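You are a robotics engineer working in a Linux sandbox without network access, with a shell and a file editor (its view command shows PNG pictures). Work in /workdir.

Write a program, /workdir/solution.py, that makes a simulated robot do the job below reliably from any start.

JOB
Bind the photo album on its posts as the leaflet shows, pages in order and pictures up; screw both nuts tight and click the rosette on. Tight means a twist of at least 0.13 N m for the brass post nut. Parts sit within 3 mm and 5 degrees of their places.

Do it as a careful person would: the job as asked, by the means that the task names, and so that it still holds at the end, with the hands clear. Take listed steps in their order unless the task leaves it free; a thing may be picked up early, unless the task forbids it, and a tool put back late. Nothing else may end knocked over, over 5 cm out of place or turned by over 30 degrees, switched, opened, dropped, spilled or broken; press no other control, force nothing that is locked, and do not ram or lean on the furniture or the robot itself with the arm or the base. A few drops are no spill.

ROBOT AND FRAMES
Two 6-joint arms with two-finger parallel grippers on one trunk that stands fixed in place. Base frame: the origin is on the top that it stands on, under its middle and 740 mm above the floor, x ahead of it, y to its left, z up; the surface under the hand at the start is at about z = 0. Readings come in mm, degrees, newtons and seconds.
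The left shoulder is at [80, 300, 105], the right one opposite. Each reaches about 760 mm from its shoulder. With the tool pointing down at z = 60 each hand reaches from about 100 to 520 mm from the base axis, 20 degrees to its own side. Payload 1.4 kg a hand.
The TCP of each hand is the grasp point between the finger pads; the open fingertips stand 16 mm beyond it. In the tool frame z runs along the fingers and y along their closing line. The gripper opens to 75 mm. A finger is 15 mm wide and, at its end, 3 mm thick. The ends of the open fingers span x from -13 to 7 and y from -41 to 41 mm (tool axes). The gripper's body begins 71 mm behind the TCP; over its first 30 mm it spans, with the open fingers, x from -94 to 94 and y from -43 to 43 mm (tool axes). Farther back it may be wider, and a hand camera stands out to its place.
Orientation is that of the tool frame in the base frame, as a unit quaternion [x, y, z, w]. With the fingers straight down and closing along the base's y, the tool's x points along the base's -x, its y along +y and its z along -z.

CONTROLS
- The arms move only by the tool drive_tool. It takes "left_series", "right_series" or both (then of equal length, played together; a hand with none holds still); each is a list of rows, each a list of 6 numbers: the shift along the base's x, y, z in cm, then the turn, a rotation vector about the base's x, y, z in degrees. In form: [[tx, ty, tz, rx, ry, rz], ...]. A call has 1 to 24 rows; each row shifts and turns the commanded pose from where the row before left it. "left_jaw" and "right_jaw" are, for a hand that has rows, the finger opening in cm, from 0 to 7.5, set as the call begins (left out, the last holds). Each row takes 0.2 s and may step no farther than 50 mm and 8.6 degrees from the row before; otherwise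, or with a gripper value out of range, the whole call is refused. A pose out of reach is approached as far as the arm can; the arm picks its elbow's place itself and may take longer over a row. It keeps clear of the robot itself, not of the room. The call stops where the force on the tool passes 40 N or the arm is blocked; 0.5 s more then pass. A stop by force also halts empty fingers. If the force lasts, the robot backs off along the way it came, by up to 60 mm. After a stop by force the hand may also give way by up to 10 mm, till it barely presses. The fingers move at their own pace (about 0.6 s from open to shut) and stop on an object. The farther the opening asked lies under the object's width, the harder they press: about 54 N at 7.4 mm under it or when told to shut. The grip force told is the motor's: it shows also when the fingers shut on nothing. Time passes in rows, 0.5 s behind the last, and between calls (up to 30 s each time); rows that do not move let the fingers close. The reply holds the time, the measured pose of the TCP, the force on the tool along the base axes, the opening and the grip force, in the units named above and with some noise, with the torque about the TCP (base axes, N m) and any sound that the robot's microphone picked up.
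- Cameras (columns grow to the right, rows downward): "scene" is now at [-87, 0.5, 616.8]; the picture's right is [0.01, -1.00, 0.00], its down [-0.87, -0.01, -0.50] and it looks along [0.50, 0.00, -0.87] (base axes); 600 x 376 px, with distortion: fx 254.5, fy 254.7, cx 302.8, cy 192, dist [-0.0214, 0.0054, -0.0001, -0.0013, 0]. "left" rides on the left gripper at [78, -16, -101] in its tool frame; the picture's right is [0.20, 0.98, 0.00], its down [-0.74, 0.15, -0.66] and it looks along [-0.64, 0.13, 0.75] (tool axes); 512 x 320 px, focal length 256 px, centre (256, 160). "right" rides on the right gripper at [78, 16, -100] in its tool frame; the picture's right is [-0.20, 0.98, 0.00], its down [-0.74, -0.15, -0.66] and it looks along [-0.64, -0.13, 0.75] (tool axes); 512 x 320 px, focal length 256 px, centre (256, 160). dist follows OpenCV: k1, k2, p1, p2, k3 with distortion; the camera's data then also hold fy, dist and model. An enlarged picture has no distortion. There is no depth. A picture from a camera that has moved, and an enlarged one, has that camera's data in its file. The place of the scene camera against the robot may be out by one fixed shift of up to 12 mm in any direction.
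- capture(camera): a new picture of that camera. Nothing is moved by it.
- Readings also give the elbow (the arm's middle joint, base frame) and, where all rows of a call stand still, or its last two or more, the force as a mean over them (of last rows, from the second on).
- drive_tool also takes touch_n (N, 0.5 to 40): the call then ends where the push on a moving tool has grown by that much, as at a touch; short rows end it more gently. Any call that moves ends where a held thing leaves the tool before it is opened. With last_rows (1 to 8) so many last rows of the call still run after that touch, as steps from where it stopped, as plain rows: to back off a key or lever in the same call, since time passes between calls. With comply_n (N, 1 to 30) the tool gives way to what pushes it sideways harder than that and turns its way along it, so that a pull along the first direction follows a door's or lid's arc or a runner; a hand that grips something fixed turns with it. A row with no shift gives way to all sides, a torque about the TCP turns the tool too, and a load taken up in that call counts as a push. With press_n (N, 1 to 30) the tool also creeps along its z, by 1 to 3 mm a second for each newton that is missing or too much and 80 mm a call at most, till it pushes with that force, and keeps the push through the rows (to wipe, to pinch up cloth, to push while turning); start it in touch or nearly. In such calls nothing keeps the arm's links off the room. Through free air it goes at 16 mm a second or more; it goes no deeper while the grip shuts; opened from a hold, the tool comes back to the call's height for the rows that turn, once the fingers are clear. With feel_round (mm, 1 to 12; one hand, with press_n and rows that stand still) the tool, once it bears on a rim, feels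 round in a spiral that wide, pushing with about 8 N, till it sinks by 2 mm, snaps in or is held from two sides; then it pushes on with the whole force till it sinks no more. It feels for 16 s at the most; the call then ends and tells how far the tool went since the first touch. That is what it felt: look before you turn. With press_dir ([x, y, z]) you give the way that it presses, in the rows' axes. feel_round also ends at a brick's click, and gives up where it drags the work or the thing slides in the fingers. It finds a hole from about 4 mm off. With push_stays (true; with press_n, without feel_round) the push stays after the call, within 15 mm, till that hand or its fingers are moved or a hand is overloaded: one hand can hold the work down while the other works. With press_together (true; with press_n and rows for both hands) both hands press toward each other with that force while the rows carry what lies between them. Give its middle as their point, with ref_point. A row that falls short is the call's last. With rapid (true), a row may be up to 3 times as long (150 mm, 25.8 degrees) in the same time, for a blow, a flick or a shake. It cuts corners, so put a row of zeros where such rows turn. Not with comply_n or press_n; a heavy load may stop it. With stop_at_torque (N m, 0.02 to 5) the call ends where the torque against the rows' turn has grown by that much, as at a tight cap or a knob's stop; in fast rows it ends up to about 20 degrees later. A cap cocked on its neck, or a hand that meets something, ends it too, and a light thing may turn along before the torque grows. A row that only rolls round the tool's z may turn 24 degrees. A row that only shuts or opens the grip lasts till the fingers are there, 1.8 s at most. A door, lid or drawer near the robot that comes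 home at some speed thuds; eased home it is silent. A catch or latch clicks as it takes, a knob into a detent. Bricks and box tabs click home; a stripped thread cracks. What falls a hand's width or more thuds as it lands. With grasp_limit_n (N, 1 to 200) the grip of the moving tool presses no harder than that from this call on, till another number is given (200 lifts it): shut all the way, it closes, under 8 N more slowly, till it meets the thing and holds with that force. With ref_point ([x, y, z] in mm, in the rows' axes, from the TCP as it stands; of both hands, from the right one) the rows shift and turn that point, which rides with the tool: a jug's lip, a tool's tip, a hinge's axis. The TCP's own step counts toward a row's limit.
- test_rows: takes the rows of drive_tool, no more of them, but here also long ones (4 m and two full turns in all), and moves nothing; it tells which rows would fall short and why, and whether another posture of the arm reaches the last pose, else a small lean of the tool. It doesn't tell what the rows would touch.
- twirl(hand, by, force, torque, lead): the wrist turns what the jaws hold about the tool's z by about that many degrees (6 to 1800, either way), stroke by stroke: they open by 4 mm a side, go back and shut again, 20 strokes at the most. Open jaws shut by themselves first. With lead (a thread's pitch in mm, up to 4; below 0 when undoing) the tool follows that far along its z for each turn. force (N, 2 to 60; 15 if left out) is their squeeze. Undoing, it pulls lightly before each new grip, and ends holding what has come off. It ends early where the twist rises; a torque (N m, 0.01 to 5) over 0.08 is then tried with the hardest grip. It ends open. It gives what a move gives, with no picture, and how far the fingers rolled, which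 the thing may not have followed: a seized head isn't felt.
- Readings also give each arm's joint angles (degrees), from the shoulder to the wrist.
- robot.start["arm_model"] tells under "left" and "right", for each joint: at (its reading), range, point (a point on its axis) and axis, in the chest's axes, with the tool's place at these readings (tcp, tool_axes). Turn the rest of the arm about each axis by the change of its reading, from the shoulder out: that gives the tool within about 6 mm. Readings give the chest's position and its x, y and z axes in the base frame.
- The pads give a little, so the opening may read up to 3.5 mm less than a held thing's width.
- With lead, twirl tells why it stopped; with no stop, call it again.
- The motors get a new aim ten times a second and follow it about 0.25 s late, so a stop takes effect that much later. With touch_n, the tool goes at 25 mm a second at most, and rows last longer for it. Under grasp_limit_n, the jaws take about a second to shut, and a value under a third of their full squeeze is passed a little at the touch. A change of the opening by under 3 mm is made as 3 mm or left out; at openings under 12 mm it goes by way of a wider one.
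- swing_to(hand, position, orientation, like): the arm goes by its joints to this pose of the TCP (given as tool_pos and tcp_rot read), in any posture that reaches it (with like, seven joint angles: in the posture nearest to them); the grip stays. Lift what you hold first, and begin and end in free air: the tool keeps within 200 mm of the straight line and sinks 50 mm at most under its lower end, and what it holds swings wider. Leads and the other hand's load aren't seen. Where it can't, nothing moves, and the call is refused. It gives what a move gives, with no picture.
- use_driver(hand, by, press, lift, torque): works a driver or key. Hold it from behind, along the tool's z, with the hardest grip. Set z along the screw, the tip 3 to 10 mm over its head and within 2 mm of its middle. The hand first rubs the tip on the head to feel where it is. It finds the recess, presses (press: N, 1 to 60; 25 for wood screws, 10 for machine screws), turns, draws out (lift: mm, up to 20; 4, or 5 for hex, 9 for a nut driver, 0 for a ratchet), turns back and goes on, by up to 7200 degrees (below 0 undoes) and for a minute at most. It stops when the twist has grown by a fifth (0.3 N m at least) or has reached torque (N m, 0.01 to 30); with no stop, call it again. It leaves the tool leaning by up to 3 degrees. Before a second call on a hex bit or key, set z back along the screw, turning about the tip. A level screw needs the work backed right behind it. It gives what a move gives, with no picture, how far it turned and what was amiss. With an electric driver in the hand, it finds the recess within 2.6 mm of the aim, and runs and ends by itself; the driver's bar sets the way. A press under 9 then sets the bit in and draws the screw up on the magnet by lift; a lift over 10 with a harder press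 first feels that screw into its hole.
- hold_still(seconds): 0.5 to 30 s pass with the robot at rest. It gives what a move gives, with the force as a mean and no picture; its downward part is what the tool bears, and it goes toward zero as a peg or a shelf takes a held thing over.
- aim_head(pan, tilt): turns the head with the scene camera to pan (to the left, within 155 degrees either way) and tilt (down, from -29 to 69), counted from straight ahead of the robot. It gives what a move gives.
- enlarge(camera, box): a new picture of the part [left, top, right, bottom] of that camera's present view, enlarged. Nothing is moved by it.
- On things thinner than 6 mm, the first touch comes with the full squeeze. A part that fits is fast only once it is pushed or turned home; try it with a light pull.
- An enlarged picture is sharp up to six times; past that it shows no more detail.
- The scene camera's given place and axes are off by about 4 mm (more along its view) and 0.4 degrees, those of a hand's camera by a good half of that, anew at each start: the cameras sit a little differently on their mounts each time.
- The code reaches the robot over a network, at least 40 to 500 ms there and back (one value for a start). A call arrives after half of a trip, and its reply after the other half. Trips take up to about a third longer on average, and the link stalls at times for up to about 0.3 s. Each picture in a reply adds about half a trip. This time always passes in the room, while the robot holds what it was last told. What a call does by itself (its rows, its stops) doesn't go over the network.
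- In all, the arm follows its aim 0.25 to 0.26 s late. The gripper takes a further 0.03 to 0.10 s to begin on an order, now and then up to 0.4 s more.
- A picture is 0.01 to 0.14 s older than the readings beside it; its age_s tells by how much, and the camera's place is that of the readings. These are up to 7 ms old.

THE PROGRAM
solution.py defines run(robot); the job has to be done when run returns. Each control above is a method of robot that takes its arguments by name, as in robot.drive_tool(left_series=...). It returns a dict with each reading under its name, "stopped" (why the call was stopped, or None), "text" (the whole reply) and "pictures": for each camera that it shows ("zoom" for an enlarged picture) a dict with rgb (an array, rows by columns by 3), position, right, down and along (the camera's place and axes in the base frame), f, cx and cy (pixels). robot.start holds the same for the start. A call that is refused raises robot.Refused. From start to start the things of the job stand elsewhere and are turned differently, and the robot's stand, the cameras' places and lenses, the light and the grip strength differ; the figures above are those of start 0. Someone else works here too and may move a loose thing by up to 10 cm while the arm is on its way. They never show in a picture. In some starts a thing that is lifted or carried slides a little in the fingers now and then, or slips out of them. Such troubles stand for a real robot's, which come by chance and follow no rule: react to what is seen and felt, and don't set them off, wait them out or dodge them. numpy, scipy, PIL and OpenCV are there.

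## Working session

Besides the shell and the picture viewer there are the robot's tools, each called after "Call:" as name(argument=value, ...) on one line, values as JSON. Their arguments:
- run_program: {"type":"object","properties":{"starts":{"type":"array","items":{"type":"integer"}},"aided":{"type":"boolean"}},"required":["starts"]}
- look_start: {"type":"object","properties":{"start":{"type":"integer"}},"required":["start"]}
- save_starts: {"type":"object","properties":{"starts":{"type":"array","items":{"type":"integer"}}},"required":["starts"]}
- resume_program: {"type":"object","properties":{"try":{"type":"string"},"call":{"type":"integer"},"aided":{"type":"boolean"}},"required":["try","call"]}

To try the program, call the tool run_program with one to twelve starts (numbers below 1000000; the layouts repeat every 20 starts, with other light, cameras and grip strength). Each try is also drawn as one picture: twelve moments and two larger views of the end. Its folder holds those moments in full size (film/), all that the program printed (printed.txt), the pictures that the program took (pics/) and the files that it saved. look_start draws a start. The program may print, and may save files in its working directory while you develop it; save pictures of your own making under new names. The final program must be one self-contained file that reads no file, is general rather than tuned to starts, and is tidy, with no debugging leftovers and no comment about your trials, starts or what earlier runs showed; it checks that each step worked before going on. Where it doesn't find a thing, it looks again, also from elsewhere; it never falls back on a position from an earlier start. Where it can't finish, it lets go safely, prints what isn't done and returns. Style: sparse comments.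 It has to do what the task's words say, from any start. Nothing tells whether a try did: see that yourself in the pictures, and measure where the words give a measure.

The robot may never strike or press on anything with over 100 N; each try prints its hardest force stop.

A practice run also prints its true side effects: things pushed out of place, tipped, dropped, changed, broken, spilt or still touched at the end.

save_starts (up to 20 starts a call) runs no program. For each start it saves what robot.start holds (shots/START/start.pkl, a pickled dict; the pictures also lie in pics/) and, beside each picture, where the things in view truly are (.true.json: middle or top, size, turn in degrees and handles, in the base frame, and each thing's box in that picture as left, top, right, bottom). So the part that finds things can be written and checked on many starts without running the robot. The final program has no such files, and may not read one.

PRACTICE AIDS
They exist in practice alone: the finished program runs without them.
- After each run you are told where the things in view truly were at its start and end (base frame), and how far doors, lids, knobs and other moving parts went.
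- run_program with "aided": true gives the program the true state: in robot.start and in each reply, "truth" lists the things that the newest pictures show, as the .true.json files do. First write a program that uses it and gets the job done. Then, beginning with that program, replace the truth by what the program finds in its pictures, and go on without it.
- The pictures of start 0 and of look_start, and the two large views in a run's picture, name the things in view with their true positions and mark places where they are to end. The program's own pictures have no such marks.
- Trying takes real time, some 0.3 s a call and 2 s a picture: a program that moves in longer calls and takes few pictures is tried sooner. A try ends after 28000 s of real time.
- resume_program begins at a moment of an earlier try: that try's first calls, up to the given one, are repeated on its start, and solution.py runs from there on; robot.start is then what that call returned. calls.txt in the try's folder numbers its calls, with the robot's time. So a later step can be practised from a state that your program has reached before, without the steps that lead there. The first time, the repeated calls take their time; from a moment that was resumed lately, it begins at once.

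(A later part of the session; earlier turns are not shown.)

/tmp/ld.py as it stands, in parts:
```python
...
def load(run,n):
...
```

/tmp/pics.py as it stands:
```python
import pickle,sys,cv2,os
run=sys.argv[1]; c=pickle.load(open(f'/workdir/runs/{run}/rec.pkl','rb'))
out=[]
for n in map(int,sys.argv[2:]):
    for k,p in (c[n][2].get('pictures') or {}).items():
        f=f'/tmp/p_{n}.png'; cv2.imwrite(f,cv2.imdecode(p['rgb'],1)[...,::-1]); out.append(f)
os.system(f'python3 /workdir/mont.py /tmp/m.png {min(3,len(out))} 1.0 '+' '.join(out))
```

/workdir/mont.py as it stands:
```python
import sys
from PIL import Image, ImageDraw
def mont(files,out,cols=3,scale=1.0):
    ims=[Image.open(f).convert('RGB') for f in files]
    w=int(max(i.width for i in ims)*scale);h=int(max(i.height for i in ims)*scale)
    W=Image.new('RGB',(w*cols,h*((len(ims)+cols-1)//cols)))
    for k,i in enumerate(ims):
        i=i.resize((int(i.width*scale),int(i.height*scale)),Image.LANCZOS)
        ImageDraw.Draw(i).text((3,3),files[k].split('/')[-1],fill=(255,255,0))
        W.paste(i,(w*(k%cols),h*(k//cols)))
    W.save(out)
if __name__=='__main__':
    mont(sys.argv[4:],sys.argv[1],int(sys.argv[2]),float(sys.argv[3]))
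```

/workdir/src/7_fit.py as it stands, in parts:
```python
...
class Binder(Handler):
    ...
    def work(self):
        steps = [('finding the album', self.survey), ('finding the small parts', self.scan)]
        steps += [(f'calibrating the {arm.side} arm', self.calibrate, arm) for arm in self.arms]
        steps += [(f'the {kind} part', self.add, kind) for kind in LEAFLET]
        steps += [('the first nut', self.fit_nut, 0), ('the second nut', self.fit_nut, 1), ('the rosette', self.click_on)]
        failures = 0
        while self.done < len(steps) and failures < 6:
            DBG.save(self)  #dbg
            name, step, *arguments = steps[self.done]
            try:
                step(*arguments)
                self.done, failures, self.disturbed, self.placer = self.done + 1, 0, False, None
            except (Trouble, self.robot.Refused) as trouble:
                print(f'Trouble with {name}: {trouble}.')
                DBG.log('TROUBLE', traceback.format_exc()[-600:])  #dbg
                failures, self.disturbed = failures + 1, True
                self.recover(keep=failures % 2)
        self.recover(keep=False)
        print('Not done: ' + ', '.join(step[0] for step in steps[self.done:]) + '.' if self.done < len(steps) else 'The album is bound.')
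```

Call:
run_program(starts=[82,84,85,86,87,89,94,97,81,90,98,80])

```text
start 82: the program ran to its end; ended at 1469 s after 1047 calls; force stops 0; side effects: none; picture: runs/052_start82/film.png
truly, at the start (base frame, mm): blue album page middle [341.0, 282.0, 23.0], turned -90.0 degrees; brown spacer strip middle [255.0, -108.0, 21.0], turned -90.0 degrees; yellow album page middle [515.0, -108.0, 23.0], turned -90.0 degrees; brown spacer strip middle [305.0, -108.0, 21.0], turned -90.0 degrees; pink album page middle [515.0, 282.0, 23.0], turned -90.0 degrees; brown spacer strip middle [355.0, -108.0, 21.0], turned -90.0 degrees; green album page middle [254.0, 282.0, 23.0], turned -90.0 degrees; brown spacer strip middle [455.0, 87.0, 21.0], turned -90.0 degrees; orange album page middle [428.0, -108.0, 23.0], turned -90.0 degrees; brown spacer strip middle [505.0, 87.0, 21.0], turned -90.0 degrees; teal front cover middle [428.0, 282.0, 24.0], turned -90.0 degrees; brass post nut middle [136.0, 124.0, 7.0], turned -26.0 degrees; brass post nut middle [273.0, 5.0, 16.0], turned 86.0 degrees; red rosette stud middle [217.0, 64.0, 15.0], turned 91.0 degrees; letter e block middle [418.0, -282.0, 21.0], turned -93.0 degrees; heart block middle [344.0, -282.0, 21.0], turned -89.0 degrees
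truly, at the end (base frame, mm): blue album page middle [350.0, 88.0, 17.0], turned -90.0 degrees; yellow album page middle [350.0, 89.0, 24.0], turned -91.0 degrees; pink album page middle [350.0, 88.0, 31.0], turned -90.0 degrees; green album page middle [350.0, 88.0, 38.0], turned -90.0 degrees; brown spacer strip middle [370.0, 88.0, 40.0], turned -90.0 degrees; orange album page middle [350.0, 89.0, 45.0], turned -90.0 degrees; brown spacer strip middle [370.0, 89.0, 47.0], turned -90.0 degrees; teal front cover middle [350.0, 89.0, 54.0], turned -90.0 degrees; brass post nut middle [370.0, 38.0, 61.0], turned -129.0 degrees; brass post nut middle [370.0, 138.0, 61.0], turned 74.0 degrees; red rosette stud middle [342.0, 89.0, 60.0], turned 136.0 degrees; letter o block middle [270.0, -357.0, 21.0], turned -96.0 degrees; red ribbon spool middle [254.0, 439.0, 32.0], turned 0.0 degrees; letter t block middle [344.0, -357.0, 21.0], turned -87.0 degrees; letter k block middle [270.0, -282.0, 21.0], turned -85.0 degrees; pink ribbon spool middle [254.0, 495.0, 32.0], turned 0.0 degrees
 press [345.75  90.87  69.93] 179.63 [ 1.2 -4.4 18.5]
[1040 1453s 2430r] depth [ 0.16 -0.05 -7.14] (49, 0.64) [49, 49, 49, 49] []
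The album is bound.
 real 2437s

start 84: the program ran to its end; ended at 1301 s after 898 calls; force stops 0; side effects: none; picture: runs/052_start84/film.png
truly, at the start (base frame, mm): blue album page middle [341.0, 282.0, 23.0], turned -90.0 degrees; brown spacer strip middle [255.0, -108.0, 21.0], turned -90.0 degrees; yellow album page middle [515.0, -108.0, 23.0], turned -90.0 degrees; brown spacer strip middle [305.0, -108.0, 21.0], turned -90.0 degrees; pink album page middle [515.0, 282.0, 23.0], turned -90.0 degrees; brown spacer strip middle [355.0, -108.0, 21.0], turned -90.0 degrees; green album page middle [254.0, 282.0, 23.0], turned -90.0 degrees; brown spacer strip middle [455.0, 87.0, 21.0], turned -90.0 degrees; orange album page middle [428.0, -108.0, 23.0], turned -90.0 degrees; brown spacer strip middle [505.0, 87.0, 21.0], turned -90.0 degrees; teal front cover middle [428.0, 282.0, 24.0], turned -90.0 degrees; brass post nut middle [139.0, -68.0, 7.0], turned -41.0 degrees; brass post nut middle [202.0, -13.0, 16.0], turned 118.0 degrees; red rosette stud middle [195.0, 83.0, 13.0], turned 104.0 degrees; letter e block middle [418.0, -282.0, 21.0], turned -93.0 degrees; heart block middle [344.0, -282.0, 21.0], turned -89.0 degrees
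truly, at the end (base frame, mm): blue album page middle [351.0, 88.0, 17.0], turned -90.0 degrees; yellow album page middle [351.0, 88.0, 24.0], turned -90.0 degrees; pink album page middle [351.0, 88.0, 31.0], turned -90.0 degrees; green album page middle [350.0, 88.0, 38.0], turned -90.0 degrees; brown spacer strip middle [370.0, 88.0, 40.0], turned -90.0 degrees; orange album page middle [350.0, 88.0, 45.0], turned -90.0 degrees; brown spacer strip middle [370.0, 88.0, 47.0], turned -90.0 degrees; teal front cover middle [350.0, 88.0, 54.0], turned -90.0 degrees; brass post nut middle [370.0, 38.0, 61.0], turned -27.0 degrees; brass post nut middle [371.0, 138.0, 61.0], turned 124.0 degrees; red rosette stud middle [342.0, 88.0, 60.0], turned 11.0 degrees; letter o block middle [270.0, -357.0, 21.0], turned -96.0 degrees; red ribbon spool middle [254.0, 439.0, 32.0], turned 0.0 degrees; letter t block middle [344.0, -357.0, 21.0], turned -87.0 degrees; letter k block middle [270.0, -282.0, 21.0], turned -85.0 degrees; pink ribbon spool middle [254.0, 495.0, 32.0], turned 0.0 degrees
] press [348.42  95.99  70.92] 179.78 [ 0.5 -3.9 15.7]
[891 1286s 2035r] depth [ 0.13 -0.04 -6.79] (51, 0.65) [51, 51, 51, 51] []
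The album is bound.
 real 2045s

start 85: the program ran to its end; ended at 973 s after 843 calls; force stops 0; side effects: none; picture: runs/052_start85/film.png
truly, at the start (base frame, mm): blue album page middle [341.0, 282.0, 23.0], turned -90.0 degrees; brown spacer strip middle [255.0, -108.0, 21.0], turned -90.0 degrees; yellow album page middle [515.0, -108.0, 23.0], turned -90.0 degrees; brown spacer strip middle [305.0, -108.0, 21.0], turned -90.0 degrees; pink album page middle [515.0, 282.0, 23.0], turned -90.0 degrees; brown spacer strip middle [355.0, -108.0, 21.0], turned -90.0 degrees; green album page middle [254.0, 282.0, 23.0], turned -90.0 degrees; brown spacer strip middle [455.0, 87.0, 21.0], turned -90.0 degrees; orange album page middle [428.0, -108.0, 23.0], turned -90.0 degrees; brown spacer strip middle [505.0, 87.0, 21.0], turned -90.0 degrees; teal front cover middle [428.0, 282.0, 24.0], turned -90.0 degrees; brass post nut middle [123.0, -18.0, 7.0], turned 163.0 degrees; brass post nut middle [147.0, 60.0, 7.0], turned 19.0 degrees; red rosette stud middle [236.0, 22.0, 15.0], turned 78.0 degrees; letter e block middle [418.0, -282.0, 21.0], turned -93.0 degrees; heart block middle [344.0, -282.0, 21.0], turned -89.0 degrees
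truly, at the end (base frame, mm): blue album page middle [350.0, 88.0, 17.0], turned -90.0 degrees; yellow album page middle [350.0, 88.0, 24.0], turned -90.0 degrees; pink album page middle [350.0, 87.0, 31.0], turned -90.0 degrees; green album page middle [350.0, 89.0, 38.0], turned -90.0 degrees; brown spacer strip middle [370.0, 88.0, 40.0], turned -90.0 degrees; orange album page middle [350.0, 88.0, 45.0], turned -90.0 degrees; brown spacer strip middle [370.0, 88.0, 47.0], turned -90.0 degrees; teal front cover middle [351.0, 88.0, 54.0], turned -90.0 degrees; brass post nut middle [370.0, 38.0, 61.0], turned -28.0 degrees; brass post nut middle [370.0, 138.0, 61.0], turned 8.0 degrees; red rosette stud middle [343.0, 88.0, 60.0], turned -71.0 degrees; letter o block middle [270.0, -357.0, 21.0], turned -96.0 degrees; red ribbon spool middle [254.0, 439.0, 32.0], turned 0.0 degrees; letter t block middle [344.0, -357.0, 21.0], turned -87.0 degrees; letter k block middle [270.0, -282.0, 21.0], turned -85.0 degrees; pink ribbon spool middle [254.0, 495.0, 32.0], turned 0.0 degrees
r] press [341.99  92.38  71.97] 179.06 [ 0.5 -1.7 13.1]
[837 960s 1738r] depth [-0.13  0.02 -6.68] (52, 0.68) [52, 52, 52, 52] []
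The album is bound.
 real 1746s

start 86: the program ran to its end; ended at 408 s after 226 calls; force stops 0; side effects: none; picture: runs/052_start86/film.png
truly, at the start (base frame, mm): blue album page middle [341.0, 382.0, 23.0], turned -90.0 degrees; brown spacer strip middle [255.0, -8.0, 21.0], turned -90.0 degrees; yellow album page middle [515.0, -8.0, 23.0], turned -90.0 degrees; brown spacer strip middle [305.0, -8.0, 21.0], turned -90.0 degrees; pink album page middle [515.0, 382.0, 23.0], turned -90.0 degrees; brown spacer strip middle [355.0, -8.0, 21.0], turned -90.0 degrees; green album page middle [254.0, 382.0, 23.0], turned -90.0 degrees; brown spacer strip middle [455.0, 187.0, 21.0], turned -90.0 degrees; orange album page middle [428.0, -8.0, 23.0], turned -90.0 degrees; brown spacer strip middle [505.0, 187.0, 21.0], turned -90.0 degrees; teal front cover middle [428.0, 382.0, 24.0], turned -90.0 degrees; brass post nut middle [91.0, 82.0, 7.0], turned 12.0 degrees; brass post nut middle [239.0, 256.0, 16.0], turned 104.0 degrees; red rosette stud middle [175.0, 58.0, 6.0], turned 102.0 degrees; letter w block middle [418.0, -257.0, 21.0], turned -91.0 degrees; letter t block middle [344.0, -257.0, 21.0], turned -87.0 degrees
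truly, at the end (base frame, mm): blue album page middle [379.0, 383.0, 19.0], turned -90.0 degrees; brown spacer strip middle [255.0, -8.0, 21.0], turned -90.0 degrees; yellow album page middle [515.0, -8.0, 23.0], turned -90.0 degrees; brown spacer strip middle [305.0, -8.0, 21.0], turned -90.0 degrees; pink album page middle [515.0, 382.0, 23.0], turned -90.0 degrees; brown spacer strip middle [355.0, -8.0, 21.0], turned -90.0 degrees; green album page middle [254.0, 382.0, 23.0], turned -90.0 degrees; brown spacer strip middle [455.0, 187.0, 21.0], turned -90.0 degrees; orange album page middle [428.0, -8.0, 23.0], turned -90.0 degrees; brown spacer strip middle [505.0, 187.0, 21.0], turned -90.0 degrees; teal front cover middle [426.0, 386.0, 24.0], turned -91.0 degrees; brass post nut middle [91.0, 82.0, 7.0], turned 12.0 degrees; brass post nut middle [239.0, 256.0, 16.0], turned 104.0 degrees; red rosette stud middle [175.0, 58.0, 6.0], turned 102.0 degrees; iron chase middle [350.0, -417.0, 17.0], turned -90.0 degrees; letter o block middle [270.0, -257.0, 21.0], turned -96.0 degrees
part, the spacer part, the green part, the spacer part, the orange part, the spacer part, the cover part, the first nut, the second nut, the rosette.
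 real 328s

start 87: the program ran to its end; ended at 1127 s after 939 calls; force stops 0; side effects: none; picture: runs/052_start87/film.png
truly, at the start (base frame, mm): blue album page middle [341.0, 282.0, 23.0], turned -90.0 degrees; brown spacer strip middle [255.0, -108.0, 21.0], turned -90.0 degrees; yellow album page middle [515.0, -108.0, 23.0], turned -90.0 degrees; brown spacer strip middle [305.0, -108.0, 21.0], turned -90.0 degrees; pink album page middle [515.0, 282.0, 23.0], turned -90.0 degrees; brown spacer strip middle [355.0, -108.0, 21.0], turned -90.0 degrees; green album page middle [254.0, 282.0, 23.0], turned -90.0 degrees; brown spacer strip middle [455.0, 87.0, 21.0], turned -90.0 degrees; orange album page middle [428.0, -108.0, 23.0], turned -90.0 degrees; brown spacer strip middle [505.0, 87.0, 21.0], turned -90.0 degrees; teal front cover middle [428.0, 282.0, 24.0], turned -90.0 degrees; brass post nut middle [233.0, 161.0, 16.0], turned 57.0 degrees; brass post nut middle [102.0, 176.0, 7.0], turned 30.0 degrees; red rosette stud middle [116.0, 55.0, 6.0], turned -49.0 degrees; letter e block middle [418.0, -282.0, 21.0], turned -93.0 degrees; heart block middle [344.0, -282.0, 21.0], turned -89.0 degrees
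truly, at the end (base frame, mm): blue album page middle [350.0, 89.0, 17.0], turned -90.0 degrees; yellow album page middle [350.0, 88.0, 24.0], turned -90.0 degrees; pink album page middle [351.0, 88.0, 31.0], turned -90.0 degrees; green album page middle [350.0, 89.0, 38.0], turned -90.0 degrees; brown spacer strip middle [370.0, 89.0, 40.0], turned -90.0 degrees; orange album page middle [350.0, 89.0, 45.0], turned -90.0 degrees; brown spacer strip middle [370.0, 88.0, 47.0], turned -91.0 degrees; teal front cover middle [351.0, 89.0, 54.0], turned -90.0 degrees; brass post nut middle [371.0, 138.0, 61.0], turned -80.0 degrees; brass post nut middle [370.0, 38.0, 61.0], turned -88.0 degrees; red rosette stud middle [343.0, 89.0, 60.0], turned -12.0 degrees; letter o block middle [270.0, -357.0, 21.0], turned -96.0 degrees; red ribbon spool middle [254.0, 439.0, 32.0], turned 0.0 degrees; letter t block middle [344.0, -357.0, 21.0], turned -87.0 degrees; letter k block middle [270.0, -282.0, 21.0], turned -85.0 degrees; pink ribbon spool middle [254.0, 495.0, 32.0], turned 0.0 degrees
] press [348.78  84.86  68.46] 179.21 [-1.  -3.8 19.8]
[932 1113s 1985r] depth [ 0.43 -0.13 -6.11] (51, 0.66) [51, 51, 51, 51] []
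The album is bound.
 real 1993s

start 89: the program ran to its end; ended at 1261 s after 1029 calls; force stops 0; side effects: none; picture: runs/052_start89/film.png
truly, at the start (base frame, mm): blue album page middle [291.0, 332.0, 23.0], turned -90.0 degrees; brown spacer strip middle [205.0, -58.0, 21.0], turned -90.0 degrees; yellow album page middle [465.0, -58.0, 23.0], turned -90.0 degrees; brown spacer strip middle [255.0, -58.0, 21.0], turned -90.0 degrees; pink album page middle [465.0, 332.0, 23.0], turned -90.0 degrees; brown spacer strip middle [305.0, -58.0, 21.0], turned -90.0 degrees; green album page middle [204.0, 332.0, 23.0], turned -90.0 degrees; brown spacer strip middle [405.0, 137.0, 21.0], turned -90.0 degrees; orange album page middle [378.0, -58.0, 23.0], turned -90.0 degrees; brown spacer strip middle [455.0, 137.0, 21.0], turned -90.0 degrees; teal front cover middle [378.0, 332.0, 24.0], turned -90.0 degrees; brass post nut middle [162.0, 134.0, 16.0], turned 23.0 degrees; brass post nut middle [231.0, 200.0, 16.0], turned -19.0 degrees; red rosette stud middle [365.0, 198.0, 15.0], turned 31.0 degrees; letter w block middle [368.0, -307.0, 21.0], turned -91.0 degrees; letter n block middle [442.0, -307.0, 21.0], turned -95.0 degrees
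truly, at the end (base frame, mm): blue album page middle [301.0, 138.0, 17.0], turned -90.0 degrees; yellow album page middle [301.0, 138.0, 24.0], turned -90.0 degrees; pink album page middle [301.0, 138.0, 31.0], turned -90.0 degrees; green album page middle [301.0, 138.0, 38.0], turned -90.0 degrees; brown spacer strip middle [321.0, 138.0, 40.0], turned -90.0 degrees; orange album page middle [301.0, 138.0, 45.0], turned -90.0 degrees; brown spacer strip middle [321.0, 138.0, 47.0], turned -90.0 degrees; teal front cover middle [301.0, 138.0, 54.0], turned -90.0 degrees; brass post nut middle [321.0, 88.0, 61.0], turned -68.0 degrees; brass post nut middle [321.0, 188.0, 61.0], turned -136.0 degrees; red rosette stud middle [293.0, 138.0, 60.0], turned -77.0 degrees; letter t block middle [294.0, -307.0, 21.0], turned -87.0 degrees; letter o block middle [220.0, -307.0, 21.0], turned -96.0 degrees; iron chase middle [300.0, -467.0, 17.0], turned -90.0 degrees; letter w block middle [368.0, -307.0, 21.0], turned -91.0 degrees; red ribbon spool middle [204.0, 489.0, 32.0], turned 0.0 degrees
 press [297.42 148.74  68.71] 179.35 [-1.5 -3.  18.7]
[1022 1247s 2000r] depth [ 0.69 -0.22 -7.05] (55, 0.71) [55, 55, 55, 55] []
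The album is bound.
 real 2008s

start 94: the program ran to its end; ended at 2408 s after 1576 calls; force stops 0; side effects: none; picture: runs/052_start94/film.png
truly, at the start (base frame, mm): blue album page middle [341.0, 332.0, 23.0], turned -90.0 degrees; brown spacer strip middle [255.0, -58.0, 21.0], turned -90.0 degrees; yellow album page middle [515.0, -58.0, 23.0], turned -90.0 degrees; brown spacer strip middle [305.0, -58.0, 21.0], turned -90.0 degrees; pink album page middle [515.0, 332.0, 23.0], turned -90.0 degrees; brown spacer strip middle [355.0, -58.0, 21.0], turned -90.0 degrees; green album page middle [254.0, 332.0, 23.0], turned -90.0 degrees; brown spacer strip middle [455.0, 137.0, 21.0], turned -90.0 degrees; orange album page middle [428.0, -58.0, 23.0], turned -90.0 degrees; brown spacer strip middle [505.0, 137.0, 21.0], turned -90.0 degrees; teal front cover middle [428.0, 332.0, 24.0], turned -90.0 degrees; brass post nut middle [168.0, 292.0, 7.0], turned 41.0 degrees; brass post nut middle [250.0, 234.0, 16.0], turned -1.0 degrees; red rosette stud middle [115.0, 108.0, 6.0], turned 70.0 degrees; letter w block middle [418.0, -307.0, 21.0], turned -91.0 degrees; letter t block middle [344.0, -307.0, 21.0], turned -87.0 degrees
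truly, at the end (base frame, mm): blue album page middle [350.0, 136.0, 17.0], turned -90.0 degrees; yellow album page middle [350.0, 136.0, 24.0], turned -90.0 degrees; pink album page middle [349.0, 137.0, 31.0], turned -90.0 degrees; green album page middle [349.0, 137.0, 38.0], turned -90.0 degrees; orange album page middle [349.0, 137.0, 45.0], turned -90.0 degrees; teal front cover middle [350.0, 136.0, 54.0], turned -90.0 degrees; brass post nut middle [226.0, 135.0, 16.0], turned -108.0 degrees; brass post nut middle [250.0, 234.0, 16.0], turned -1.0 degrees; red rosette stud middle [115.0, 108.0, 6.0], turned 70.0 degrees; letter o block middle [270.0, -307.0, 21.0], turned -96.0 degrees; letter t block middle [344.0, -307.0, 21.0], turned -87.0 degrees; red ribbon spool middle [254.0, 489.0, 32.0], turned 0.0 degrees; iron chase middle [350.0, -467.0, 17.0], turned -90.0 degrees; letter k block middle [270.0, -232.0, 21.0], turned -85.0 degrees; yellow ribbon spool middle [171.0, 489.0, 32.0], turned 0.0 degrees; green project board middle [380.0, -467.0, 9.0], turned -90.0 degrees
{kind} was not got into the fingers')
<run_path>.Trouble: the nut was not got into the fingers

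Not done: the first nut, the second nut, the rosette.
 real 2622s

start 97: the program ran to its end; ended at 1487 s after 929 calls; force stops 0; side effects: none; picture: runs/052_start97/film.png
truly, at the start (base frame, mm): blue album page middle [341.0, 282.0, 23.0], turned -90.0 degrees; brown spacer strip middle [255.0, -108.0, 21.0], turned -90.0 degrees; yellow album page middle [515.0, -108.0, 23.0], turned -90.0 degrees; brown spacer strip middle [305.0, -108.0, 21.0], turned -90.0 degrees; pink album page middle [515.0, 282.0, 23.0], turned -90.0 degrees; brown spacer strip middle [355.0, -108.0, 21.0], turned -90.0 degrees; green album page middle [254.0, 282.0, 23.0], turned -90.0 degrees; brown spacer strip middle [455.0, 87.0, 21.0], turned -90.0 degrees; orange album page middle [428.0, -108.0, 23.0], turned -90.0 degrees; brown spacer strip middle [505.0, 87.0, 21.0], turned -90.0 degrees; teal front cover middle [428.0, 282.0, 24.0], turned -90.0 degrees; brass post nut middle [187.0, -99.0, 10.0], turned -88.0 degrees; brass post nut middle [406.0, 128.0, 16.0], turned 126.0 degrees; red rosette stud middle [144.0, 162.0, 6.0], turned 116.0 degrees; letter e block middle [418.0, -282.0, 21.0], turned -93.0 degrees; heart block middle [344.0, -282.0, 21.0], turned -89.0 degrees
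truly, at the end (base frame, mm): blue album page middle [351.0, 88.0, 17.0], turned -90.0 degrees; yellow album page middle [350.0, 88.0, 24.0], turned -90.0 degrees; pink album page middle [351.0, 88.0, 31.0], turned -90.0 degrees; green album page middle [350.0, 88.0, 38.0], turned -90.0 degrees; brown spacer strip middle [371.0, 88.0, 40.0], turned -90.0 degrees; orange album page middle [350.0, 89.0, 45.0], turned -90.0 degrees; brown spacer strip middle [371.0, 88.0, 47.0], turned -90.0 degrees; teal front cover middle [351.0, 89.0, 54.0], turned -90.0 degrees; brass post nut middle [370.0, 38.0, 61.0], turned -145.0 degrees; brass post nut middle [370.0, 138.0, 61.0], turned -59.0 degrees; red rosette stud middle [343.0, 89.0, 60.0], turned 71.0 degrees; letter o block middle [270.0, -357.0, 21.0], turned -96.0 degrees; red ribbon spool middle [254.0, 439.0, 32.0], turned 0.0 degrees; letter t block middle [344.0, -357.0, 21.0], turned -87.0 degrees; letter k block middle [270.0, -282.0, 21.0], turned -85.0 degrees; pink ribbon spool middle [254.0, 495.0, 32.0], turned 0.0 degrees
] press [352.7   93.88  68.19] 178.81 [-0.2 -3.  17.4]
[922 1470s 2628r] depth [ 0.66 -0.2  -6.09] (52, 0.67) [52, 52, 52, 52] []
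The album is bound.
 real 2636s

start 81: the program ran to its end; ended at 1191 s after 1006 calls; force stops 0; side effects: none; picture: runs/052_start81/film.png
truly, at the start (base frame, mm): blue album page middle [341.0, 282.0, 23.0], turned -90.0 degrees; brown spacer strip middle [255.0, -108.0, 21.0], turned -90.0 degrees; yellow album page middle [515.0, -108.0, 23.0], turned -90.0 degrees; brown spacer strip middle [305.0, -108.0, 21.0], turned -90.0 degrees; pink album page middle [515.0, 282.0, 23.0], turned -90.0 degrees; brown spacer strip middle [355.0, -108.0, 21.0], turned -90.0 degrees; green album page middle [254.0, 282.0, 23.0], turned -90.0 degrees; brown spacer strip middle [455.0, 87.0, 21.0], turned -90.0 degrees; orange album page middle [428.0, -108.0, 23.0], turned -90.0 degrees; brown spacer strip middle [505.0, 87.0, 21.0], turned -90.0 degrees; teal front cover middle [428.0, 282.0, 24.0], turned -90.0 degrees; brass post nut middle [417.0, 146.0, 16.0], turned 123.0 degrees; brass post nut middle [406.0, 42.0, 16.0], turned -19.0 degrees; red rosette stud middle [162.0, -58.0, 6.0], turned -163.0 degrees; letter e block middle [418.0, -282.0, 21.0], turned -93.0 degrees; heart block middle [344.0, -282.0, 21.0], turned -89.0 degrees
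truly, at the end (base frame, mm): blue album page middle [351.0, 88.0, 17.0], turned -90.0 degrees; yellow album page middle [351.0, 88.0, 24.0], turned -90.0 degrees; pink album page middle [351.0, 88.0, 31.0], turned -90.0 degrees; green album page middle [351.0, 89.0, 38.0], turned -90.0 degrees; brown spacer strip middle [371.0, 89.0, 40.0], turned -90.0 degrees; orange album page middle [351.0, 88.0, 45.0], turned -90.0 degrees; brown spacer strip middle [371.0, 88.0, 47.0], turned -90.0 degrees; teal front cover middle [352.0, 88.0, 54.0], turned -90.0 degrees; brass post nut middle [371.0, 138.0, 61.0], turned -126.0 degrees; brass post nut middle [371.0, 38.0, 61.0], turned 165.0 degrees; red rosette stud middle [344.0, 88.0, 60.0], turned -99.0 degrees; letter o block middle [270.0, -357.0, 21.0], turned -96.0 degrees; red ribbon spool middle [254.0, 439.0, 32.0], turned 0.0 degrees; letter t block middle [344.0, -357.0, 21.0], turned -87.0 degrees; letter k block middle [270.0, -282.0, 21.0], turned -85.0 degrees; pink ribbon spool middle [254.0, 495.0, 32.0], turned 0.0 degrees
] press [348.87  90.05  65.1 ] 178.66 [-2.9 -2.9 26.3]
[999 1178s 2305r] depth [ 0.71 -0.19 -6.24] (50, 0.64) [49, 50, 48, 49] []
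The album is bound.
 real 2313s

start 90: the program ran to its end; ended at 1487 s after 1150 calls; force stops 0; side effects: none; picture: runs/052_start90/film.png
truly, at the start (base frame, mm): blue album page middle [341.0, 482.0, 23.0], turned -90.0 degrees; brown spacer strip middle [255.0, 92.0, 21.0], turned -90.0 degrees; yellow album page middle [515.0, 92.0, 23.0], turned -90.0 degrees; brown spacer strip middle [305.0, 92.0, 21.0], turned -90.0 degrees; pink album page middle [515.0, 482.0, 23.0], turned -90.0 degrees; brown spacer strip middle [355.0, 92.0, 21.0], turned -90.0 degrees; green album page middle [254.0, 482.0, 23.0], turned -90.0 degrees; brown spacer strip middle [455.0, 287.0, 21.0], turned -90.0 degrees; orange album page middle [428.0, 92.0, 23.0], turned -90.0 degrees; brown spacer strip middle [505.0, 287.0, 21.0], turned -90.0 degrees; teal front cover middle [428.0, 482.0, 24.0], turned -90.0 degrees; brass post nut middle [74.0, 446.0, 7.0], turned -21.0 degrees; brass post nut middle [298.0, 345.0, 16.0], turned -178.0 degrees; red rosette stud middle [291.0, 289.0, 15.0], turned 30.0 degrees; iron chase middle [350.0, -317.0, 17.0], turned -90.0 degrees; green project board middle [380.0, -317.0, 9.0], turned -90.0 degrees
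truly, at the end (base frame, mm): blue album page middle [350.0, 288.0, 17.0], turned -90.0 degrees; yellow album page middle [350.0, 288.0, 24.0], turned -90.0 degrees; pink album page middle [350.0, 288.0, 31.0], turned -91.0 degrees; green album page middle [350.0, 288.0, 38.0], turned -91.0 degrees; brown spacer strip middle [371.0, 288.0, 40.0], turned -91.0 degrees; orange album page middle [350.0, 289.0, 45.0], turned -91.0 degrees; brown spacer strip middle [370.0, 288.0, 47.0], turned -90.0 degrees; teal front cover middle [351.0, 288.0, 54.0], turned -90.0 degrees; brass post nut middle [371.0, 338.0, 61.0], turned 68.0 degrees; brass post nut middle [370.0, 238.0, 61.0], turned 16.0 degrees; red rosette stud middle [343.0, 288.0, 60.0], turned -81.0 degrees; iron chase middle [350.0, -317.0, 17.0], turned -90.0 degrees; teal back cover middle [350.0, 288.0, 37.0], turned -90.0 degrees; green project board middle [380.0, -317.0, 9.0], turned -90.0 degrees; grey project board middle [380.0, 287.0, 10.0], turned -90.0 degrees; wooden spacing bar middle [485.0, -317.0, 23.0], turned -90.0 degrees
 press [341.23 286.28  70.29] 178.98 [-1.6 -2.5 21. ]
[1142 1471s 2418r] depth [ 0.22 -0.07 -5.53] (55, 0.71) [55, 55, 55, 55] []
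The album is bound.
 real 2426s

start 98: the program ran to its end; ended at 1338 s after 1292 calls; force stops 0; side effects: none; picture: runs/052_start98/film.png
truly, at the start (base frame, mm): blue album page middle [341.0, 382.0, 23.0], turned -90.0 degrees; brown spacer strip middle [255.0, -8.0, 21.0], turned -90.0 degrees; yellow album page middle [515.0, -8.0, 23.0], turned -90.0 degrees; brown spacer strip middle [305.0, -8.0, 21.0], turned -90.0 degrees; pink album page middle [515.0, 382.0, 23.0], turned -90.0 degrees; brown spacer strip middle [355.0, -8.0, 21.0], turned -90.0 degrees; green album page middle [254.0, 382.0, 23.0], turned -90.0 degrees; brown spacer strip middle [455.0, 187.0, 21.0], turned -90.0 degrees; orange album page middle [428.0, -8.0, 23.0], turned -90.0 degrees; brown spacer strip middle [505.0, 187.0, 21.0], turned -90.0 degrees; teal front cover middle [428.0, 382.0, 24.0], turned -90.0 degrees; brass post nut middle [150.0, 266.0, 7.0], turned -58.0 degrees; brass post nut middle [156.0, -12.0, 7.0], turned 51.0 degrees; letter w block middle [418.0, -257.0, 21.0], turned -91.0 degrees; letter t block middle [344.0, -257.0, 21.0], turned -87.0 degrees; letter n block middle [492.0, -257.0, 21.0], turned -95.0 degrees
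truly, at the end (base frame, mm): blue album page middle [351.0, 187.0, 17.0], turned -91.0 degrees; brown spacer strip middle [370.0, 187.0, 19.0], turned -90.0 degrees; yellow album page middle [350.0, 189.0, 24.0], turned -90.0 degrees; pink album page middle [351.0, 187.0, 31.0], turned -90.0 degrees; brown spacer strip middle [370.0, 187.0, 33.0], turned -90.0 degrees; green album page middle [351.0, 187.0, 38.0], turned -90.0 degrees; brown spacer strip middle [370.0, 187.0, 40.0], turned -90.0 degrees; orange album page middle [350.0, 187.0, 45.0], turned -90.0 degrees; brown spacer strip middle [371.0, 187.0, 47.0], turned -90.0 degrees; teal front cover middle [351.0, 188.0, 54.0], turned -90.0 degrees; brass post nut middle [370.0, 238.0, 61.0], turned 122.0 degrees; brass post nut middle [370.0, 138.0, 61.0], turned 78.0 degrees; red rosette stud middle [343.0, 188.0, 60.0], turned -136.0 degrees; iron chase middle [350.0, -417.0, 17.0], turned -90.0 degrees; letter o block middle [270.0, -257.0, 21.0], turned -96.0 degrees; green project board middle [380.0, -417.0, 9.0], turned -90.0 degrees
 press [346.27 188.78  68.83] 179.12 [ 0.3 -3.4 18.5]
[1284 1324s 2360r] depth [-0.05  0.01 -6.62] (51, 0.65) [51, 51, 51, 51] []
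The album is bound.
 real 2367s

start 80: the program ran to its end; ended at 1113 s after 1087 calls; force stops 0; side effects: none; picture: runs/052_start80/film.png
truly, at the start (base frame, mm): blue album page middle [341.0, 282.0, 23.0], turned -90.0 degrees; brown spacer strip middle [255.0, -108.0, 21.0], turned -90.0 degrees; yellow album page middle [515.0, -108.0, 23.0], turned -90.0 degrees; brown spacer strip middle [305.0, -108.0, 21.0], turned -90.0 degrees; pink album page middle [515.0, 282.0, 23.0], turned -90.0 degrees; brown spacer strip middle [355.0, -108.0, 21.0], turned -90.0 degrees; green album page middle [254.0, 282.0, 23.0], turned -90.0 degrees; brown spacer strip middle [455.0, 87.0, 21.0], turned -90.0 degrees; orange album page middle [428.0, -108.0, 23.0], turned -90.0 degrees; brown spacer strip middle [505.0, 87.0, 21.0], turned -90.0 degrees; teal front cover middle [428.0, 282.0, 24.0], turned -90.0 degrees; brass post nut middle [187.0, 244.0, 10.0], turned -90.0 degrees; brass post nut middle [143.0, 143.0, 7.0], turned 139.0 degrees; red rosette stud middle [239.0, 66.0, 15.0], turned -153.0 degrees; letter e block middle [418.0, -282.0, 21.0], turned -93.0 degrees; heart block middle [344.0, -282.0, 21.0], turned -89.0 degrees
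truly, at the end (base frame, mm): blue album page middle [350.0, 86.0, 17.0], turned -90.0 degrees; yellow album page middle [349.0, 87.0, 24.0], turned -90.0 degrees; pink album page middle [350.0, 87.0, 31.0], turned -90.0 degrees; brown spacer strip middle [370.0, 87.0, 33.0], turned -90.0 degrees; green album page middle [350.0, 87.0, 38.0], turned -90.0 degrees; orange album page middle [349.0, 87.0, 45.0], turned -90.0 degrees; brown spacer strip middle [369.0, 87.0, 47.0], turned -90.0 degrees; teal front cover middle [350.0, 87.0, 54.0], turned -89.0 degrees; brass post nut middle [259.0, 178.0, 16.0], turned 34.0 degrees; brass post nut middle [370.0, 37.0, 61.0], turned 26.0 degrees; red rosette stud middle [239.0, 66.0, 15.0], turned -153.0 degrees; letter o block middle [270.0, -357.0, 21.0], turned -96.0 degrees; red ribbon spool middle [254.0, 439.0, 32.0], turned 0.0 degrees; letter t block middle [344.0, -357.0, 21.0], turned -87.0 degrees; letter k block middle [270.0, -282.0, 21.0], turned -85.0 degrees; pink ribbon spool middle [254.0, 495.0, 32.0], turned 0.0 degrees
ut is not seen in the fingers

[1080 1102s 1940r] set down [ 0.1   0.11 -1.91 -0.16 -0.02  0.32] [0.2 0.6 0.7]
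Not done: the second nut, the rosette.
 real 1947s
```

```bash
cd /workdir; for r in runs/052_*; do echo "$r: $(grep -hE '^Trouble|^While' $r/log.txt | sed 's/Trouble with //' | sort | uniq -c | tr -s ' ' | tr '\n' ';' | cut -c1-420)"; done; grep -vE '^  |^Traceback|^<run|^$|SAVED|confirm|TROUBLE' runs/052_start86/log.txt | sed -n '/errors right/,$p' | cut -c1-210 | head -60
```

```text
runs/052_start80:  6 the second nut: the nut is not seen in the fingers.;
runs/052_start81: 
runs/052_start82:  1 the blue part: the blue part is askew in the fingers.; 1 the blue part: the blue part slipped out of the fingers.; 1 the pink part: the pink part slipped out of the fingers.;
runs/052_start84: 
runs/052_start85: 
runs/052_start86:  1 the blue part: the blue part slipped out of the fingers.; 5 the blue part: the grip missed the blue part.;
runs/052_start87:  1 the spacer part: the spacer part is not seen in the fingers.;
runs/052_start89:  1 the second nut: the left arm does not get where it should.; 2 the second nut: the nut part slipped out of the fingers.; 1 the spacer part: the grip missed the spacer part.;
runs/052_start90:  1 the first nut: a nut is tight but not down on the cover.; 1 the spacer part: the spacer part slipped out of the fingers.;
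runs/052_start94:  6 the first nut: the nut was not got into the fingers.; 2 the pink part: the pink part is not seen in the fingers.;
runs/052_start97: 
runs/052_start98:  2 the second nut: the nut is not seen in the fingers.;
[48 79s 83r] errors right [-0.42  0.94  0.96  4.07  1.68 -1.95] [24.83  3.38  1.3 ] [-3.23 -1.48 -4.24] [ 2.61 -1.5  -2.74] cast [-0.04  0.01]
[48 79s 84r] grips blue left -8.91 [-0.    1.75 12.5 ] 90.0 0.0 75
[51 83s 86r] locate right 0 (644, 0.72)
[51 83s 86r] cam right miss [-0.52 -1.39  0.83  0.21 -0.12 -0.04] sd [0.35 0.36 0.46]
[53 88s 89r] locate left 0 (396, 0.67)
[53 88s 89r] cam left miss [ 0.09 -0.62 -0.94 -0.1  -0.26  0.13] sd [0.4  0.62 0.33]
[53 88s 89r] refind blue [ 0.31  0.15  0.26  0.05  0.04 -0.05] (197, 0.86) [1.0, 1.0]
[55 90s 91r] locate left 0 (332, 0.63)
[55 90s 91r] cam left miss [-0.63 -0.1   1.28 -0.18  0.29  0.17] sd [0.39 0.41 0.18]
[55 90s 91r] refind blue [-0.98  0.11  1.85  0.14  0.09  0.13] (241, 0.9) [1.0, 1.0]
[57 94s 93r] at grip [ 0.24  0.02 -0.99 -0.02  0.27 -0.06] [ 0.8 -0.2 -1.5]
[58 96s 94r]    reply left stopped in row 1 (left hand): the held thing left the tool; the commanded pose is now the measured one {'stopped in row 1 (left hand)': 'the held thing left the tool; the commanded po
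[58 96s 94r] gripped blue 41.4 [ 0.6 -0.3 -0.2]
Trouble with the blue part: the grip missed the blue part.
[76 117s 119r] grips blue left -8.9 [-0.    1.75 12.5 ] 90.0 0.0 75
[80 135s 125r] locate right 0 (642, 0.72)
[80 135s 125r] cam right miss [-0.6  -0.69  0.95  0.09 -0.09  0.06] sd [0.36 0.39 0.46]
[83 143s 129r] locate left 0 (413, 0.69)
[83 143s 129r] cam left miss [ 0.82 -1.17 -1.02 -0.01 -0.21 -0.01] sd [0.4  0.63 0.3 ]
[83 143s 129r] refind blue [ 1.95  1.8  -1.21  0.1   0.05 -0.08] (195, 0.86) [1.0, 1.0]
[85 146s 131r] locate left 0 (350, 0.64)
[85 146s 131r] cam left miss [ 0.29 -0.98  1.09 -0.19  0.28  0.03] sd [0.36 0.4  0.18]
[85 146s 131r] refind blue [-0.79 -0.42  1.16 -0.    0.08  0.09] (242, 0.9) [1.0, 1.0]
[87 150s 133r] at grip [ 0.43 -0.43 -0.72 -0.04  0.05 -0.13] [-2.  -0.5  0.6]
[88 152s 135r] gripped blue 54.7 [-0.6  0.1  0.7]
[89 153s 137r]    reply left stopped in row 2 (left hand): the held thing left the tool; the commanded pose is now the measured one {'stopped in row 2 (left hand)': 'the held thing left the tool; the commanded 
Trouble with the blue part: the blue part slipped out of the fingers.
[108 175s 155r] astray blue [374.94 381.55  19.  ] -0.88 0.0 []
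[108 175s 160r] grips blue left 9.64 [-1.44  1.75 17.44] 90.0 5.0 75
[112 193s 166r] locate right 0 (631, 0.7)
[112 193s 166r] cam right miss [-0.35 -0.33  0.46  0.04 -0.04  0.03] sd [0.36 0.38 0.46]
[115 201s 171r] locate left 0 (459, 0.68)
[115 201s 171r] cam left miss [-0.01 -0.31 -0.89 -0.05 -0.2   0.11] sd [0.36 0.54 0.28]
[115 201s 172r] refind blue [ 0.33 -0.02  0.31  0.06  0.04  0.03] (207, 0.93) [1.0, 1.0]
[117 204s 173r] locate left 0 (408, 0.72)
[117 204s 173r] cam left miss [ 0.13  0.02 -0.83 -0.03 -0.15  0.13] sd [0.31 0.47 0.23]
[117 204s 173r] refind blue [-0.23  0.22  0.54  0.22  0.01  0.07] (234, 0.89) [1.0, 1.0]
[119 207s 175r] at grip [-0.17  0.47 -0.9   0.02  0.06  0.11] [ 1.5 -1.2  0.3]
[120 211s 179r] gripped blue 0.0 [-4.1 -0.8  4.3]
Trouble with the blue part: the grip missed the blue part.
[138 231s 201r] astray blue [390.38 380.88  16.56] -0.51 12.99 []
[138 231s 206r] grips blue left 47.74 [-1.44  1.75 17.44] 90.0 5.0 66.0
[142 250s 214r] locate right 0 (634, 0.71)
[142 250s 214r] cam right miss [-0.45 -0.38  0.32  0.04 -0.04  0.05] sd [0.38 0.41 0.44]
[145 259s 219r] locate left 0 (418, 0.69)
[145 259s 219r] cam left miss [ 1.35  1.06  0.06 -0.02 -0.14 -0.1 ] sd [0.33 0.58 0.34]
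[146 259s 220r] refind blue [ 0.79  0.99 -0.45  0.2   0.04  0.1 ] (151, 0.68) [0.95, 0.7]
[146 259s 220r] grips blue left 49.33 [-1.44  1.75 17.44] 90.0 5.0 66.0
[148 261s 224r] locate left 0 (418, 0.69)
[148 261s 224r] cam left miss [ 1.14  0.17 -0.71 -0.05 -0.27 -0.11] sd [0.34 0.57 0.36]
[149 261s 225r] refind blue [ 0.19 -0.03 -0.25  0.01  0.05  0.06] (161, 0.74) [1.0, 0.7]
[151 265s 227r] locate left 0 (441, 0.76)
[151 265s 227r] cam left miss [ 0.83 -0.68 -0.8  -0.09 -0.25  0.03] sd [0.26 0.38 0.25]
[152 265s 228r] refind blue [ 0.15 -0.47 -0.11  0.05  0.08  0.17] (181, 0.69) [1.0, 0.9]
[154 269s 231r] at grip [ 0.41 -0.79  3.39  0.36 -0.07  0.06] [-1.6 -5.4 19. ]
[155 272s 236r] gripped blue 0.0 [ 4.2 -0.3 10.4]
Trouble with the blue part: the grip missed the blue part.
[159 278s 244r] short left 15.7 2.86 [ 0.1  0.  -1.1]
[174 294s 260r] astray blue [373.19 383.44  19.  ] -3.77 0.0 []
[174 294s 264r] grips blue left 9.61 [-1.44  1.75 17.44] 90.0 5.0 75
```

```bash
cd /workdir; python3 - <<'EOF'
import pickle,cv2,numpy as np
c=pickle.load(open(f'/workdir/runs/052_start86/rec.pkl','rb'))
for n in (57,58,59,87,88,89):
    print(n,c[n][0],str(c[n][1])[:200]); print('   ',c[n][2]['text'][:300].replace('\n',' | '))
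EOF
python3 /tmp/pics.py 052_start86 55 85 115 117 145 151
```

```text
57 drive_tool {'left_series': [[-0.053820007370632084, 0.16757600032584036, 0.16289365983808252, 0.1107706386915465, -0.1974502729491488, 0.298417859171033], [0.0, 0.0, 0.0, 0.0, 0.0, 0.0]]}
    time_s: 94.2 | left_tool_pos: [338.3, 386.0, 36.3] | left_tcp_rot: [0.704, 0.709, -0.008, -0.036] | left_force: [0.8, -0.2, -1.5] | left_torque: [-0.02, -0.04, 0.06] | left_finger_gap: 74.9 | left_grip_force: 0.0 | left_joint angles: [-7.0, 8.7, 0.0, 116.3, 58.1, 92.6, -96.5] | left_elbow: [119.9, 307.0, 366.1] | rig
58 drive_tool {'left_series': [[0.0, 0.0, 0.0, 0.0, 0.0, 0.0], [0.0, 0.0, 0.0, 0.0, 0.0, 0.0]], 'grasp_limit_n': 40, 'left_jaw': 0.0}
    time_s: 95.9 | left_tool_pos: [338.8, 386.9, 37.4] | left_tcp_rot: [0.703, 0.71, -0.006, -0.036] | left_force: [0.6, -0.3, -0.2] | left_mean force: [-0.12, -0.21, -0.12] | left_torque: [-0.02, -0.04, 0.0] | left_finger_gap: 41.4 | left_grip_force: 0.1 | left_joint angles: [-7.1, 8.8, 0.0, 116.1, 58.3, 92.9, -96.5] | 
59 drive_tool {'left_series': [[0.0, 0.0, 0.0, 0.0, 0.0, 0.0], [0.0, 0.0, 0.0, 0.0, 0.0, 0.0]], 'left_jaw': 7.5}
    time_s: 97.4 | left_tool_pos: [339.2, 386.6, 37.7] | left_tcp_rot: [0.704, 0.709, -0.006, -0.036] | left_force: [-0.4, 0.0, 0.6] | left_mean force: [0.01, -0.17, 0.11] | left_torque: [-0.03, 0.0, -0.01] | left_finger_gap: 74.9 | left_grip_force: 0.2 | left_joint angles: [-7.0, 8.7, 0.0, 116.0, 58.3, 92.9, -96.5] | le
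87 drive_tool {'left_series': [[-0.044158185675280494, 0.12086799190428792, 0.06947560090433455, -0.04644993936315678, 0.030326969884128512, 0.13257198114741078], [0.0, 0.0, 0.0, 0.0, 0.0, 0.0]]}
    time_s: 149.5 | left_tool_pos: [346.0, 386.5, 36.7] | left_tcp_rot: [0.694, 0.719, -0.006, -0.036] | left_force: [-2.0, -0.5, 0.6] | left_torque: [0.02, 0.02, 0.03] | left_finger_gap: 74.9 | left_grip_force: 0.1 | left_joint angles: [-6.8, 10.5, 0.0, 114.2, 58.4, 92.8, -94.6] | left_elbow: [127.8, 307.8, 365.0] | rig
88 drive_tool {'left_series': [[0.0, 0.0, 0.0, 0.0, 0.0, 0.0], [0.0, 0.0, 0.0, 0.0, 0.0, 0.0]], 'grasp_limit_n': 40, 'left_jaw': 0.0}
    time_s: 151.9 | left_tool_pos: [346.4, 386.6, 36.6] | left_tcp_rot: [0.694, 0.719, -0.006, -0.036] | left_force: [-0.6, 0.1, 0.7] | left_mean force: [-0.2, -0.24, 0.03] | left_torque: [0.0, 0.0, 0.02] | left_finger_gap: 54.7 | left_grip_force: 32.0 | left_joint angles: [-6.8, 10.5, 0.0, 114.1, 58.4, 92.8, -94.8] | le
89 drive_tool {'left_series': [[0.05847872706205761, -0.03403493778162794, 0.9977083048122839, 0.0, 0.0, 0.0], [0.05847872706205761, -0.03403493778162794, 0.9977083048122839, 0.0, 0.0, 0.0], [0.0, 0.0, 0.0, 0.0, 0.
    time_s: 153.1 | left_tool_pos: [347.2, 386.6, 53.6] | left_tcp_rot: [0.694, 0.719, -0.007, -0.037] | left_force: [1.8, 0.3, -0.8] | left_torque: [0.03, -0.04, 0.01] | left_finger_gap: 35.3 | left_grip_force: 0.1 | left_joint angles: [-6.8, 9.7, 0.0, 111.1, 62.5, 92.8, -94.8] | left_elbow: [123.9, 308.1, 365.0] | righ
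```

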